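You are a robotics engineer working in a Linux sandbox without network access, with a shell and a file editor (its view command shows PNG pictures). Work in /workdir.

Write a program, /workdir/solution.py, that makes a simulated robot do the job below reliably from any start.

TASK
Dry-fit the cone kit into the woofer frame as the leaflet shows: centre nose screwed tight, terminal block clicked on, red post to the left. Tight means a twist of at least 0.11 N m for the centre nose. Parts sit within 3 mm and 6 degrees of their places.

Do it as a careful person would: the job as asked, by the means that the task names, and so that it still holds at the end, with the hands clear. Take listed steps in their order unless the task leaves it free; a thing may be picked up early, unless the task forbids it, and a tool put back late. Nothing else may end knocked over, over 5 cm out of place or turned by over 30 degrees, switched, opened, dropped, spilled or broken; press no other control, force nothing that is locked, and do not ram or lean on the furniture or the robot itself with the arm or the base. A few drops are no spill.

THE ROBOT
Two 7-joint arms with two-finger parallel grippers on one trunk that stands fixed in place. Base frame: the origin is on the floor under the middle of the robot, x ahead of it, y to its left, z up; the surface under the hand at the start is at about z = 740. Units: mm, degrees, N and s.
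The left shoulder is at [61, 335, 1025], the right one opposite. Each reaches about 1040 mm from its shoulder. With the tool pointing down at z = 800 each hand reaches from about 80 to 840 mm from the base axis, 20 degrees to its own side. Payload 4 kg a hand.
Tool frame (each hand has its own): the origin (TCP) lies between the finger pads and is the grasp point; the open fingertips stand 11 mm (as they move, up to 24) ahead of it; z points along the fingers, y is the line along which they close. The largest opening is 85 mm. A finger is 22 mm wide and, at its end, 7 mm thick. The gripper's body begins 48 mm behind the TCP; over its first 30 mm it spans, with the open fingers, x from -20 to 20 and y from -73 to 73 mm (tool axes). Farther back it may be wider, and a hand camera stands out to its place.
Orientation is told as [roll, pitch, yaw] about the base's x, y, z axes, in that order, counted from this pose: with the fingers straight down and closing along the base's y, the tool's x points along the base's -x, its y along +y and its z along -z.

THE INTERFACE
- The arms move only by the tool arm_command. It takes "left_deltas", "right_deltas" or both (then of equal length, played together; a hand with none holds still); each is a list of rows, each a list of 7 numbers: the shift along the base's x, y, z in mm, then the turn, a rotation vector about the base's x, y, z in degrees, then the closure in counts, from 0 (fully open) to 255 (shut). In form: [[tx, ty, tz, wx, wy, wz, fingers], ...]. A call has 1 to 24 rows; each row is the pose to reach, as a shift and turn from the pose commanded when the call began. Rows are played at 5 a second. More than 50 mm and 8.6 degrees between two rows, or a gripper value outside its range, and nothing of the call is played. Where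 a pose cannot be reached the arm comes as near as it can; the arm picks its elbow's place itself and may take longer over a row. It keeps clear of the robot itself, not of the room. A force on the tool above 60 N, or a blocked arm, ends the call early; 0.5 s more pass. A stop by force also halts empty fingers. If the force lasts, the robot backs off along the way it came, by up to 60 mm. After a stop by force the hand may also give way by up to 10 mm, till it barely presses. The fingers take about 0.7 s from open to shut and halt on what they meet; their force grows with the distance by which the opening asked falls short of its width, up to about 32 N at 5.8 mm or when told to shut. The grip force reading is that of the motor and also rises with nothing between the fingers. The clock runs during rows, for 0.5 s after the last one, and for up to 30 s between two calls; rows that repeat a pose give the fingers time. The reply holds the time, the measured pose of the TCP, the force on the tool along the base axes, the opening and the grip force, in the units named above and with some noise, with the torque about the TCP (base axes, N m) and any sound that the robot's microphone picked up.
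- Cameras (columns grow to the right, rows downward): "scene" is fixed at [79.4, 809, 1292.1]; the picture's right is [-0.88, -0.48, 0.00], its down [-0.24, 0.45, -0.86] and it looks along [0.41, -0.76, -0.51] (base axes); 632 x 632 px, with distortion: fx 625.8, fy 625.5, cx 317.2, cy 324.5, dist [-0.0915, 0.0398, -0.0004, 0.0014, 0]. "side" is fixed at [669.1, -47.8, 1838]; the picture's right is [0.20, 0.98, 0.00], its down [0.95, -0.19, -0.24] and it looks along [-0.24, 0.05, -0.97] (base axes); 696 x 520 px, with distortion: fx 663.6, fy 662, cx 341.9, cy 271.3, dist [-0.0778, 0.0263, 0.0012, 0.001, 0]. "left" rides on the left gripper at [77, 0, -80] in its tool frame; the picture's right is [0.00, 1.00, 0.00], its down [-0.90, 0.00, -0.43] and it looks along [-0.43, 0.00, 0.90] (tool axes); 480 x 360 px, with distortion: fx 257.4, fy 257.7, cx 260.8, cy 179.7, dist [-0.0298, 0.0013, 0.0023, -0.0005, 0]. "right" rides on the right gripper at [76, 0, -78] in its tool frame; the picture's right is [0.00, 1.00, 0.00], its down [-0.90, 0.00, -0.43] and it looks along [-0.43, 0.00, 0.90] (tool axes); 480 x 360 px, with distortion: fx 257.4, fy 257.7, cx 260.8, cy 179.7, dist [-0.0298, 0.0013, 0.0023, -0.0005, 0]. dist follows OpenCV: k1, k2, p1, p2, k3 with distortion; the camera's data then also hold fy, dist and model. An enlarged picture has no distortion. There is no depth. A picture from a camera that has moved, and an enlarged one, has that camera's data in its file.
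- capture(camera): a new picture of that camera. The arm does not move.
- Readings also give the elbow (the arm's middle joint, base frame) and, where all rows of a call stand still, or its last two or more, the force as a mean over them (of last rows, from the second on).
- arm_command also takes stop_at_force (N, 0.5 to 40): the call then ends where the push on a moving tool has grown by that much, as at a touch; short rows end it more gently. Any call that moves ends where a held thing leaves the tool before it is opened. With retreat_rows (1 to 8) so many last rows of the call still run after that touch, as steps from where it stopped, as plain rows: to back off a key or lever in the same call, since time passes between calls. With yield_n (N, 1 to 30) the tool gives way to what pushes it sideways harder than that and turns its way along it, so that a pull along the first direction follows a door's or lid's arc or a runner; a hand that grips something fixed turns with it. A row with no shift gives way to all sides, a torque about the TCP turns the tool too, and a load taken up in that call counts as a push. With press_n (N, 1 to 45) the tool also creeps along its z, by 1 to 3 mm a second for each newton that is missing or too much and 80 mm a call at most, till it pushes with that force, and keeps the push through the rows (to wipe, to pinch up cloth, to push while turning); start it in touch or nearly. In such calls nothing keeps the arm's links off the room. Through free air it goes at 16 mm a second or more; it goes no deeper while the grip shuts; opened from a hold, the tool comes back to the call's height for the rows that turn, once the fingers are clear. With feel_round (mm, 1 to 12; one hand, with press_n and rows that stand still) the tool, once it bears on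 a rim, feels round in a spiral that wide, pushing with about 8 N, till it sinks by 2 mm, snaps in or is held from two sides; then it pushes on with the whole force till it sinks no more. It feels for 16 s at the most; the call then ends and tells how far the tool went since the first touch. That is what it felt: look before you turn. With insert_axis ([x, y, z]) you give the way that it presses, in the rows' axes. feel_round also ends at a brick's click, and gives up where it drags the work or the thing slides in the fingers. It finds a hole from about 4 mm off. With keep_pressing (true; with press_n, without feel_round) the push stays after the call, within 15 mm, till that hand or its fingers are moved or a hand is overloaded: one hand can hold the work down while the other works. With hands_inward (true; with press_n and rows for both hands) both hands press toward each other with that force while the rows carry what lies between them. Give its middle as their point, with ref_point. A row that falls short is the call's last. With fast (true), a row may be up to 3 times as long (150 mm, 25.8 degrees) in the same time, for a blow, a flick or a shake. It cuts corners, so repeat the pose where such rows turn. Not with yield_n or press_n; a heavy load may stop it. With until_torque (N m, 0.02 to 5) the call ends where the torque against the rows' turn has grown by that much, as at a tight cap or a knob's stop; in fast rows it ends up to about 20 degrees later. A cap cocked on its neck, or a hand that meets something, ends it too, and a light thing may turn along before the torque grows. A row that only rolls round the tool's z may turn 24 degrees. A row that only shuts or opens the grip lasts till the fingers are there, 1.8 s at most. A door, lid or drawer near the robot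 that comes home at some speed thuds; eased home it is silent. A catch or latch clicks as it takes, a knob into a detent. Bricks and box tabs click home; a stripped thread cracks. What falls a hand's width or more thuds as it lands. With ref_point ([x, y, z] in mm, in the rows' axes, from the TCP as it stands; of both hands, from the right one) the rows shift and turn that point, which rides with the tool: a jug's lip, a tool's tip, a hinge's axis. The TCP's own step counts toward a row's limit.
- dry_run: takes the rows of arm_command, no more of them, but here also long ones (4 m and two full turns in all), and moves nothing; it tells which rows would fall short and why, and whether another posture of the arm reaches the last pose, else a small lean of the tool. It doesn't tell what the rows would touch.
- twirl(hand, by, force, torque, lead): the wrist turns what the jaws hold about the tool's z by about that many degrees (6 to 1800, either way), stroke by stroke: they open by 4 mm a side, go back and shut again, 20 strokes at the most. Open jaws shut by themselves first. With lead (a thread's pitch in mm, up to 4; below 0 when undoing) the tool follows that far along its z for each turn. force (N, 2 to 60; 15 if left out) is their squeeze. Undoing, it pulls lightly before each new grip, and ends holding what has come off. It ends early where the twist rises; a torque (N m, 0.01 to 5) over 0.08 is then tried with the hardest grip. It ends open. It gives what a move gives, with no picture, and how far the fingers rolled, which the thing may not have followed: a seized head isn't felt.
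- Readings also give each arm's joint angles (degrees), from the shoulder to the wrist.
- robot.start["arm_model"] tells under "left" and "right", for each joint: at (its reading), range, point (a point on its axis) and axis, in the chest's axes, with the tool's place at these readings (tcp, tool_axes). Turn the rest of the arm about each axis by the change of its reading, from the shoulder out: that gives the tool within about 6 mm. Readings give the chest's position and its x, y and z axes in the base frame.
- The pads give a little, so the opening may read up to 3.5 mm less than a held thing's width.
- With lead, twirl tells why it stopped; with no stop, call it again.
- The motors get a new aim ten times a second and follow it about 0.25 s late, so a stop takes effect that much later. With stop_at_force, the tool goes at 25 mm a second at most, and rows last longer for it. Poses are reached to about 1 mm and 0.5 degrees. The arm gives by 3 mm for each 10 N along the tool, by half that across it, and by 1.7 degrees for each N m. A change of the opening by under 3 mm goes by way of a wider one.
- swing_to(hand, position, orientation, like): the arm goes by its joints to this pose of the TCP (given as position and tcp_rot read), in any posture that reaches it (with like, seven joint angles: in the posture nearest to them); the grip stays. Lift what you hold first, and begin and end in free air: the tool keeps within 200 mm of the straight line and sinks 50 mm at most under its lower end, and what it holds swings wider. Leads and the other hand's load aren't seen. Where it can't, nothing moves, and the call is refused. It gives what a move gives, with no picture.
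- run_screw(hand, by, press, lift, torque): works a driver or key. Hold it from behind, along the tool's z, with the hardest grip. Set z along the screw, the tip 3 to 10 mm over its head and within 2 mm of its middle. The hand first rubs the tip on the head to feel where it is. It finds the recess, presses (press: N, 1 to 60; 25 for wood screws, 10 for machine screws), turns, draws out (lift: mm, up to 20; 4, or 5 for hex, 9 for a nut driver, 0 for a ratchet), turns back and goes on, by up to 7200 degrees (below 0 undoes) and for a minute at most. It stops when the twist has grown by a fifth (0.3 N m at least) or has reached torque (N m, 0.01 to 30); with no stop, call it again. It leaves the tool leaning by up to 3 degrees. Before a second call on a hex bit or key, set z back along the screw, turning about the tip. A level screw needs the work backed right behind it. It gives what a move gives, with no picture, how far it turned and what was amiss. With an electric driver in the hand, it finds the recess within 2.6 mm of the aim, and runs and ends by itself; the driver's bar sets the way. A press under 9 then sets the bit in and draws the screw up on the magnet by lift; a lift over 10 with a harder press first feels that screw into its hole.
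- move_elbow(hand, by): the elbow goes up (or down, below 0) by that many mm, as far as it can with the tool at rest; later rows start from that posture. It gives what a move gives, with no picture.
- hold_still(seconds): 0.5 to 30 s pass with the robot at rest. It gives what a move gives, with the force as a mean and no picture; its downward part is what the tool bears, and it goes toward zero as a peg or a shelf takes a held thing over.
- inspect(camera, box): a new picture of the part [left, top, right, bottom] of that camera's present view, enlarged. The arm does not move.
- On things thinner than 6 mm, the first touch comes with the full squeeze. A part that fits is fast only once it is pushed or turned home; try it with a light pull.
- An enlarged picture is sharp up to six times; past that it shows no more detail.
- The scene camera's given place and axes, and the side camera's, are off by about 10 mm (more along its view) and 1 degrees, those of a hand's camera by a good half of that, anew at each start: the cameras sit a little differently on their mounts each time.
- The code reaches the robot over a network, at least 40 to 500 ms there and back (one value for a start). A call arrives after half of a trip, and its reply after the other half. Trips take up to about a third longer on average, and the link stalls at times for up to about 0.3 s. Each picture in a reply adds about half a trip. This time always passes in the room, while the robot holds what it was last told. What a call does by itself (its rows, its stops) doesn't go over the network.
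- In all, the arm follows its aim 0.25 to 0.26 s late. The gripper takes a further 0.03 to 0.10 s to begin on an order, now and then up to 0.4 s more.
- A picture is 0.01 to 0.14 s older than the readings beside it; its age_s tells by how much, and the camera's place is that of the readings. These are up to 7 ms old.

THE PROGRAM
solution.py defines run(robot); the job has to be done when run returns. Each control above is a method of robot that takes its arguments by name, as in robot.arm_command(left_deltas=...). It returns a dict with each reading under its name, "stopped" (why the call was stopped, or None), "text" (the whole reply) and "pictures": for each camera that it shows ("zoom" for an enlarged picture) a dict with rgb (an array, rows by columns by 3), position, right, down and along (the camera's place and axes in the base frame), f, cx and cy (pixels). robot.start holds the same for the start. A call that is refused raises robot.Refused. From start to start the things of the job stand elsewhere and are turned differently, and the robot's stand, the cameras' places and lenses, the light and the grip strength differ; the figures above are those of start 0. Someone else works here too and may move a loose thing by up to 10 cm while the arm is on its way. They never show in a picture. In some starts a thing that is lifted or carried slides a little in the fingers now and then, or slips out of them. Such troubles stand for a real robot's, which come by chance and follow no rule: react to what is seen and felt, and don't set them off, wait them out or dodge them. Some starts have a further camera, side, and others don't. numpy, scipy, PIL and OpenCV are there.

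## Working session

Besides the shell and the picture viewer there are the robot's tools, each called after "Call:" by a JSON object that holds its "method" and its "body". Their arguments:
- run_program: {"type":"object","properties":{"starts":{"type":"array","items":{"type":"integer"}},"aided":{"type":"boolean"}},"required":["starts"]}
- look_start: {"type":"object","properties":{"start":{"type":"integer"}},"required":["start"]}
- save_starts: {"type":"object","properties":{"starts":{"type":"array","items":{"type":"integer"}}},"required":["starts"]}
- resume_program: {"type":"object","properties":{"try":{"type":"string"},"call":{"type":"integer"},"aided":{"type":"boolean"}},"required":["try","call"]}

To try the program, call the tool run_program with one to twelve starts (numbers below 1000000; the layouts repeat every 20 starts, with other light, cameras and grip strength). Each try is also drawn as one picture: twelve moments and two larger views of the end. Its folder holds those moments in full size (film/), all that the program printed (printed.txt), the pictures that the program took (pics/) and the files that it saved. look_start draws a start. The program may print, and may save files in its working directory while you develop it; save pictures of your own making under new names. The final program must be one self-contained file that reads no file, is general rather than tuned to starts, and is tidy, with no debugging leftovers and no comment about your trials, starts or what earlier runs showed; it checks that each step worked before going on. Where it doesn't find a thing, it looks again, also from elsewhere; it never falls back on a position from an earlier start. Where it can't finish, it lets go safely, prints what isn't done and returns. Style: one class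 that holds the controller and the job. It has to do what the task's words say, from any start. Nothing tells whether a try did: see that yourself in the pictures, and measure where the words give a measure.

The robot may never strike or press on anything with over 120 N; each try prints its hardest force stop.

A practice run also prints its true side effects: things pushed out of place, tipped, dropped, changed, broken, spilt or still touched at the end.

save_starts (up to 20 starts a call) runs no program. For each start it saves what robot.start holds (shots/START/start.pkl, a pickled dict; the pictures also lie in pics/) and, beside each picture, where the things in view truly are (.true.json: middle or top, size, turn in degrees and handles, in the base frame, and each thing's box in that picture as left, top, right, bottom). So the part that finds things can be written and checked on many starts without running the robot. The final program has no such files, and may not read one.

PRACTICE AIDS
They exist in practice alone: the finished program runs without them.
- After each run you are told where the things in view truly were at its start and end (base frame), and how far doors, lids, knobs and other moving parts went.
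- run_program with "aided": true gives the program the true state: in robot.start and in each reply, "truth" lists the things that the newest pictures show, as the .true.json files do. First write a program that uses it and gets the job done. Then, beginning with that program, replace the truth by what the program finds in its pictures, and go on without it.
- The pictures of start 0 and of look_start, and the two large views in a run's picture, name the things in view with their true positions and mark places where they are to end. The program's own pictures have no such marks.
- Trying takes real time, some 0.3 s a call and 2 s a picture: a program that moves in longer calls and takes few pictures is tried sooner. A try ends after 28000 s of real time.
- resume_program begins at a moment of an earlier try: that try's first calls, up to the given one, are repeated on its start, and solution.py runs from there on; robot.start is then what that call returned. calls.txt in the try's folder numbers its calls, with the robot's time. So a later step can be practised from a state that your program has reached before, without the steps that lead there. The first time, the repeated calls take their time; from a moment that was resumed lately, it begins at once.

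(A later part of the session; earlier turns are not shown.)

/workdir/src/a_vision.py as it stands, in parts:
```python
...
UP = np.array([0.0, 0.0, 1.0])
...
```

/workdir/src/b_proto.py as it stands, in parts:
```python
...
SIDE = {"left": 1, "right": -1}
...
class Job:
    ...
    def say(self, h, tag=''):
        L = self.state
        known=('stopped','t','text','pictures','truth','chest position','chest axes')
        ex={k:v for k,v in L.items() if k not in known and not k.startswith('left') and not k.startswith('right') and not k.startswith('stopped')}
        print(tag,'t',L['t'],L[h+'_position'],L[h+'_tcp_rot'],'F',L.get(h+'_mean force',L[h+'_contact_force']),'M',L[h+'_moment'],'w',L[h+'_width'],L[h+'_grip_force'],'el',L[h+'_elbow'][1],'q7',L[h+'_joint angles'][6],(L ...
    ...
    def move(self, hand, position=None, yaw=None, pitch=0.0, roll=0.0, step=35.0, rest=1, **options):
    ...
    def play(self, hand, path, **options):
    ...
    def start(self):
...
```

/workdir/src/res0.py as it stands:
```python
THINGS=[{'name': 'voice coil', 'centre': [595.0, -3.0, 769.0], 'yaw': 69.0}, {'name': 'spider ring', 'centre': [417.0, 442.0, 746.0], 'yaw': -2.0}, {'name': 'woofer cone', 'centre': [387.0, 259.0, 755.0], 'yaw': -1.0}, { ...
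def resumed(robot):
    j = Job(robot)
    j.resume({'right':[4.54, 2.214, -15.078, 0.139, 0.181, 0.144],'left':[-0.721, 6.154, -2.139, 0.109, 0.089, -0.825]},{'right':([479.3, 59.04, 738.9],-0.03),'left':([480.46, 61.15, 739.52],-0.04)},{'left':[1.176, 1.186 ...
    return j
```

Call:
{"method": "resume_program", "body": {"try": "011_start0", "call": 263, "aided": true}}

```text
start 0: the program crashed; ended at 601 s after 78 calls; force stops 0; side effects: wf plug is still touched; picture: runs/012_start0/film.png
truly, at the start (base frame, mm): voice coil middle [595.0, -3.0, 769.0], turned 69.0 degrees; spider ring middle [417.0, 442.0, 746.0], turned -2.0 degrees; woofer cone middle [387.0, 259.0, 755.0], turned -1.0 degrees; treble cone middle [548.0, -85.0, 750.0], turned 114.0 degrees; gasket arc middle [414.0, -143.0, 745.0], turned -142.0 degrees; gasket arc middle [470.0, -402.0, 745.0], turned 118.0 degrees; gasket arc middle [543.0, -230.0, 745.0], turned 81.0 degrees; gasket arc middle [359.0, -275.0, 745.0], turned 64.0 degrees; centre nose middle [660.0, -270.0, 760.0], turned 178.0 degrees; terminal block middle [642.0, -324.0, 750.0], turned -57.0 degrees; woofer frame middle [466.0, 60.0, 782.0], turned -90.0 degrees; leaflet middle [799.0, 97.0, 873.0], turned -95.0 degrees
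truly, at the end (base frame, mm): voice coil middle [480.0, 60.0, 781.0], turned 115.0 degrees; spider ring middle [479.0, 60.0, 782.0], turned -7.0 degrees; woofer cone middle [480.0, 59.0, 803.0], turned -5.0 degrees; treble cone middle [480.0, 60.0, 814.0], turned 50.0 degrees; gasket arc middle [417.0, 60.0, 823.0], turned 91.0 degrees; gasket arc middle [541.0, 55.0, 820.0], turned -94.0 degrees; gasket arc middle [543.0, -230.0, 745.0], turned 81.0 degrees; gasket arc middle [359.0, -275.0, 745.0], turned 64.0 degrees; centre nose middle [479.0, 59.0, 833.0], turned 142.0 degrees; terminal block middle [383.0, 66.0, 822.0], turned -95.0 degrees; woofer frame middle [466.0, 60.0, 782.0], turned -94.0 degrees; leaflet middle [799.0, 97.0, 873.0], turned -95.0 degrees; bezel ring middle [360.0, 620.0, 755.0], turned -90.0 degrees; round grille middle [460.0, 620.0, 744.0], turned -90.0 degrees; torn driver middle [560.0, 620.0, 754.0], turned -90.0 degrees; driver middle [440.0, 720.0, 754.0], turned -90.0 degrees
BALANCE left [1.176, 1.186, 1.143]
MOUNT left [-0.721, 6.154, -2.139, 0.109, 0.089, -0.825] FRAME [480.46, 61.15, 739.52] -0.04
BALANCE right [1.575, 1.509, 1.362]
MOUNT right [4.54, 2.214, -15.078, 0.139, 0.181, 0.144] FRAME [479.3, 59.04, 738.9] -0.03
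pull t 534.7 [382.2, 63.6, 837.4] [0.1, 0.3, 176.9] F [-0.26, -0.76, 6.88] M [-0.02, -0.02, -0.06] w 32.1 31.1 el -115.0 q7 -50.2  
  TRUTH [('termin', [383.0, 64.0, 822.0], -93.0, 0, [811.0, 832.0])]
back t 537.0 [382.2, 63.7, 837.4] [0.1, 0.3, 176.9] F [-3.1, -3.39, 13.2] M [-0.09, 0.01, -0.08] w 32.1 31.5 el -115.0 q7 -50.2  
grip t 548.3 [479.3, 57.9, 848.2] [0.2, -0.1, -89.9] F [0.53, -0.11, 2.87] M [-0.04, -0.02, -0.03] w 22.7 32.1 el -164.4 q7 37.3  
(-0.023, 0.021)
1 (0.057, 0.058) [0.2, 0.0, -90.9]
2 (0.041, 0.05) [0.1, 0.0, -91.9]
3 (0.066, 0.044) [0.2, 0.0, -92.8]
5 (0.111, 0.065) [0.1, -0.1, -94.7]
Traceback (most recent call last):
  File "solution.py", line 577, in run
    j.move(h,yaw=y-d,rest=0); print(d,M(),j.state[h+'_tcp_rot'])
                                      ~^^
  File "solution.py", line 572, in M
    j.play(h,[j.aim[h]]); m.append(j.state[h+'_moment'][2])
    ~~~~~~^^^^^^^^^^^^^^
  File "solution.py", line 399, in play
    assert self.state['t'] < 600
           ^^^^^^^^^^^^^^^^^^^^^
AssertionError
```

```bash
cd /workdir; cat runs/012_start0/printed.txt | cut -c1-320
```

```text
BALANCE left [1.176, 1.186, 1.143]
MOUNT left [-0.721, 6.154, -2.139, 0.109, 0.089, -0.825] FRAME [480.46, 61.15, 739.52] -0.04
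BALANCE right [1.575, 1.509, 1.362]
MOUNT right [4.54, 2.214, -15.078, 0.139, 0.181, 0.144] FRAME [479.3, 59.04, 738.9] -0.03
pull t 534.7 [382.2, 63.6, 837.4] [0.1, 0.3, 176.9] F [-0.26, -0.76, 6.88] M [-0.02, -0.02, -0.06] w 32.1 31.1 el -115.0 q7 -50.2  
  TRUTH [('termin', [383.0, 64.0, 822.0], -93.0, 0, [811.0, 832.0])]
back t 537.0 [382.2, 63.7, 837.4] [0.1, 0.3, 176.9] F [-3.1, -3.39, 13.2] M [-0.09, 0.01, -0.08] w 32.1 31.5 el -115.0 q7 -50.2  
grip t 548.3 [479.3, 57.9, 848.2] [0.2, -0.1, -89.9] F [0.53, -0.11, 2.87] M [-0.04, -0.02, -0.03] w 22.7 32.1 el -164.4 q7 37.3  
(-0.023, 0.021)
1 (0.057, 0.058) [0.2, 0.0, -90.9]
2 (0.041, 0.05) [0.1, 0.0, -91.9]
3 (0.066, 0.044) [0.2, 0.0, -92.8]
5 (0.111, 0.065) [0.1, -0.1, -94.7]
Traceback (most recent call last):
  File "solution.py", line 577, in run
    j.move(h,yaw=y-d,rest=0); print(d,M(),j.state[h+'_tcp_rot'])
                                      ~^^
  File "solution.py", line 572, in M
    j.play(h,[j.aim[h]]); m.append(j.state[h+'_moment'][2])
    ~~~~~~^^^^^^^^^^^^^^
  File "solution.py", line 399, in play
    assert self.state['t'] < 600
           ^^^^^^^^^^^^^^^^^^^^^
AssertionError
```

```bash
cd /workdir; sed -i "s/assert self.state\['t'\] < 600/assert self.state['t'] < 800/" src/b_proto.py; grep -n "548\.\|549\." runs/012_start0/calls.txt; cat > src/r1.py <<'EOF'
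def tr(j,names):
    r=j.robot.capture(camera='scene')
    return [(t['name'][:6],t['yaw']) for t in r.get('truth',[]) if t['name'] in names and np.hypot(t['centre'][0]-480,t['centre'][1]-60)<130]
def run(robot):
    j = resumed(robot); h='right'
    j.aim[h][3]=-90; j.closure[h]=255
    j.move(h,j.aim[h][:3]+1*UP,rest=2); j.say(h,'up')
    def M(n=4):
        m=[]
        for i in range(n):
            j.state=robot.hold_still(seconds=0.5); m.append(j.state[h+'_moment'][2])
        return m
    print(M(6), j.state.keys())
    for T in (0.08,0.12,0.16,0.2,0.25,0.3):
        y=j.aim[h][3]
        j.play(h,[np.r_[j.aim[h][:3],y-0.4*k,0,0] for k in range(1,21)],until_torque=T)
        print(T,j.state['t'],j.state[h+'_tcp_rot'],j.state[h+'_moment'][2],(j.state['stopped'] or '')[:70],M(),tr(j,('woofer frame','centre nose')))
EOF
cat src/a_vision.py src/b_proto.py src/res0.py src/r1.py > solution.py
```

```text
273:273 548.3 s arm_command
274:274 549.0 s arm_command
275:275 549.8 s arm_command
```

Call:
{"method": "resume_program", "body": {"try": "012_start0", "call": 273, "aided": true}}

```text
start 0: the program ran to its end; ended at 604 s after 45 calls; force stops 0; side effects: wf plug is still touched; picture: runs/013_start0/film.png
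truly, at the start (base frame, mm): voice coil middle [595.0, -3.0, 769.0], turned 69.0 degrees; spider ring middle [417.0, 442.0, 746.0], turned -2.0 degrees; woofer cone middle [387.0, 259.0, 755.0], turned -1.0 degrees; treble cone middle [548.0, -85.0, 750.0], turned 114.0 degrees; gasket arc middle [414.0, -143.0, 745.0], turned -142.0 degrees; gasket arc middle [470.0, -402.0, 745.0], turned 118.0 degrees; gasket arc middle [543.0, -230.0, 745.0], turned 81.0 degrees; gasket arc middle [359.0, -275.0, 745.0], turned 64.0 degrees; centre nose middle [660.0, -270.0, 760.0], turned 178.0 degrees; terminal block middle [642.0, -324.0, 750.0], turned -57.0 degrees; woofer frame middle [466.0, 60.0, 782.0], turned -90.0 degrees; leaflet middle [799.0, 97.0, 873.0], turned -95.0 degrees
truly, at the end (base frame, mm): voice coil middle [480.0, 59.0, 781.0], turned 101.0 degrees; spider ring middle [480.0, 59.0, 782.0], turned -21.0 degrees; woofer cone middle [481.0, 59.0, 803.0], turned -19.0 degrees; treble cone middle [480.0, 59.0, 814.0], turned 37.0 degrees; gasket arc middle [419.0, 74.0, 823.0], turned 78.0 degrees; gasket arc middle [539.0, 40.0, 820.0], turned -107.0 degrees; gasket arc middle [543.0, -230.0, 745.0], turned 81.0 degrees; gasket arc middle [359.0, -275.0, 745.0], turned 64.0 degrees; centre nose middle [479.0, 59.0, 833.0], turned 129.0 degrees; terminal block middle [388.0, 89.0, 822.0], turned -108.0 degrees; woofer frame middle [466.0, 63.0, 782.0], turned -108.0 degrees; leaflet middle [799.0, 97.0, 873.0], turned -95.0 degrees; bezel ring middle [360.0, 620.0, 755.0], turned -90.0 degrees; round grille middle [460.0, 620.0, 744.0], turned -90.0 degrees; torn driver middle [560.0, 620.0, 754.0], turned -90.0 degrees; driver middle [440.0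, 720.0, 754.0], turned -90.0 degrees
BALANCE left [1.176, 1.186, 1.143]
MOUNT left [-0.721, 6.154, -2.139, 0.109, 0.089, -0.825] FRAME [480.46, 61.15, 739.52] -0.04
BALANCE right [1.575, 1.509, 1.362]
MOUNT right [4.54, 2.214, -15.078, 0.139, 0.181, 0.144] FRAME [479.3, 59.04, 738.9] -0.03
up t 549.7 [479.0, 58.0, 848.3] [0.2, -0.1, -90.0] F [2.46, -0.42, 2.48] M [-0.01, -0.09, -0.04] w 22.5 31.5 el -163.0 q7 37.3  
[-0.05, -0.01, -0.02, -0.03, 0.01, -0.03] dict_keys(['stopped', 'text', 't', 'left_position', 'left_tcp_rot', 'left_contact_force', 'left_mean force', 'left_moment', 'left_width', 'left_grip_force', 'left_joint angles', 'left_elbow', 'right_position', 'right_tcp_rot', 'right_contact_force', 'right_mean force', 'right_moment', 'right_width', 'right_grip_force', 'right_joint angles', 'right_elbow', 'chest position', 'chest axes', 'truth', 'pictures'])
0.08 557.2 [0.1, -0.1, -90.3] -0.04 stopped in row 3 (right hand): the torque grew by the amount asked; th [-0.05, -0.03, -0.01, 0.0] [('centre', 146.0), ('woofer', -93.0)]
0.12 562.6 [0.0, -0.1, -90.4] 0.0 stopped in row 3 (right hand): the torque grew by the amount asked; th [-0.02, 0.04, 0.01, 0.0] [('centre', 146.0), ('woofer', -93.0)]
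0.16 568.3 [0.0, 0.0, -90.8] -0.07 stopped in row 4 (right hand): the torque grew by the amount asked; th [0.0, 0.02, -0.04, 0.02] [('centre', 146.0), ('woofer', -93.0)]
0.2 575.5 [0.0, -0.1, -92.6] 0.02 stopped in row 7 (right hand): the torque grew by the amount asked; th [0.03, 0.0, -0.05, 0.0] [('centre', 144.0), ('woofer', -93.0)]
0.25 587.6 [0.0, 0.0, -100.6] 0.11  [0.08, 0.0, 0.01, 0.03] [('centre', 136.0), ('woofer', -101.0)]
0.3 599.4 [0.0, -0.1, -108.4] 0.11  [0.18, 0.18, 0.23, 0.15] [('centre', 129.0), ('woofer', -108.0)]
```

```bash
cd /workdir; cat > src/r1.py <<'EOF'
def run(robot):
    j = Job(robot)
    for hand in SIDE:
        print(hand, j.aim[hand].round(0))
        j.move(hand,[500,SIDE[hand]*330,1110],SIDE[hand]*90,rest=2); j.say(hand)
    for hand in SIDE:
        for y in (330,100):
            j.move(hand,[500,SIDE[hand]*y,1110],rest=2); j.say(hand)
            for box in ([10,0,290,250],[220,0,480,250]):
                p=robot.inspect(camera=hand,box=box)['pictures']['zoom']; print(p['rgb'].shape,p['f'],p['cx'],p['cy'])
        j.move(hand,[500,SIDE[hand]*330,1110])
    print(robot.start['arm_model']['right'])
EOF
cat src/a_vision.py src/b_proto.py src/res0.py src/r1.py > solution.py
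```

```text
(no output)
```

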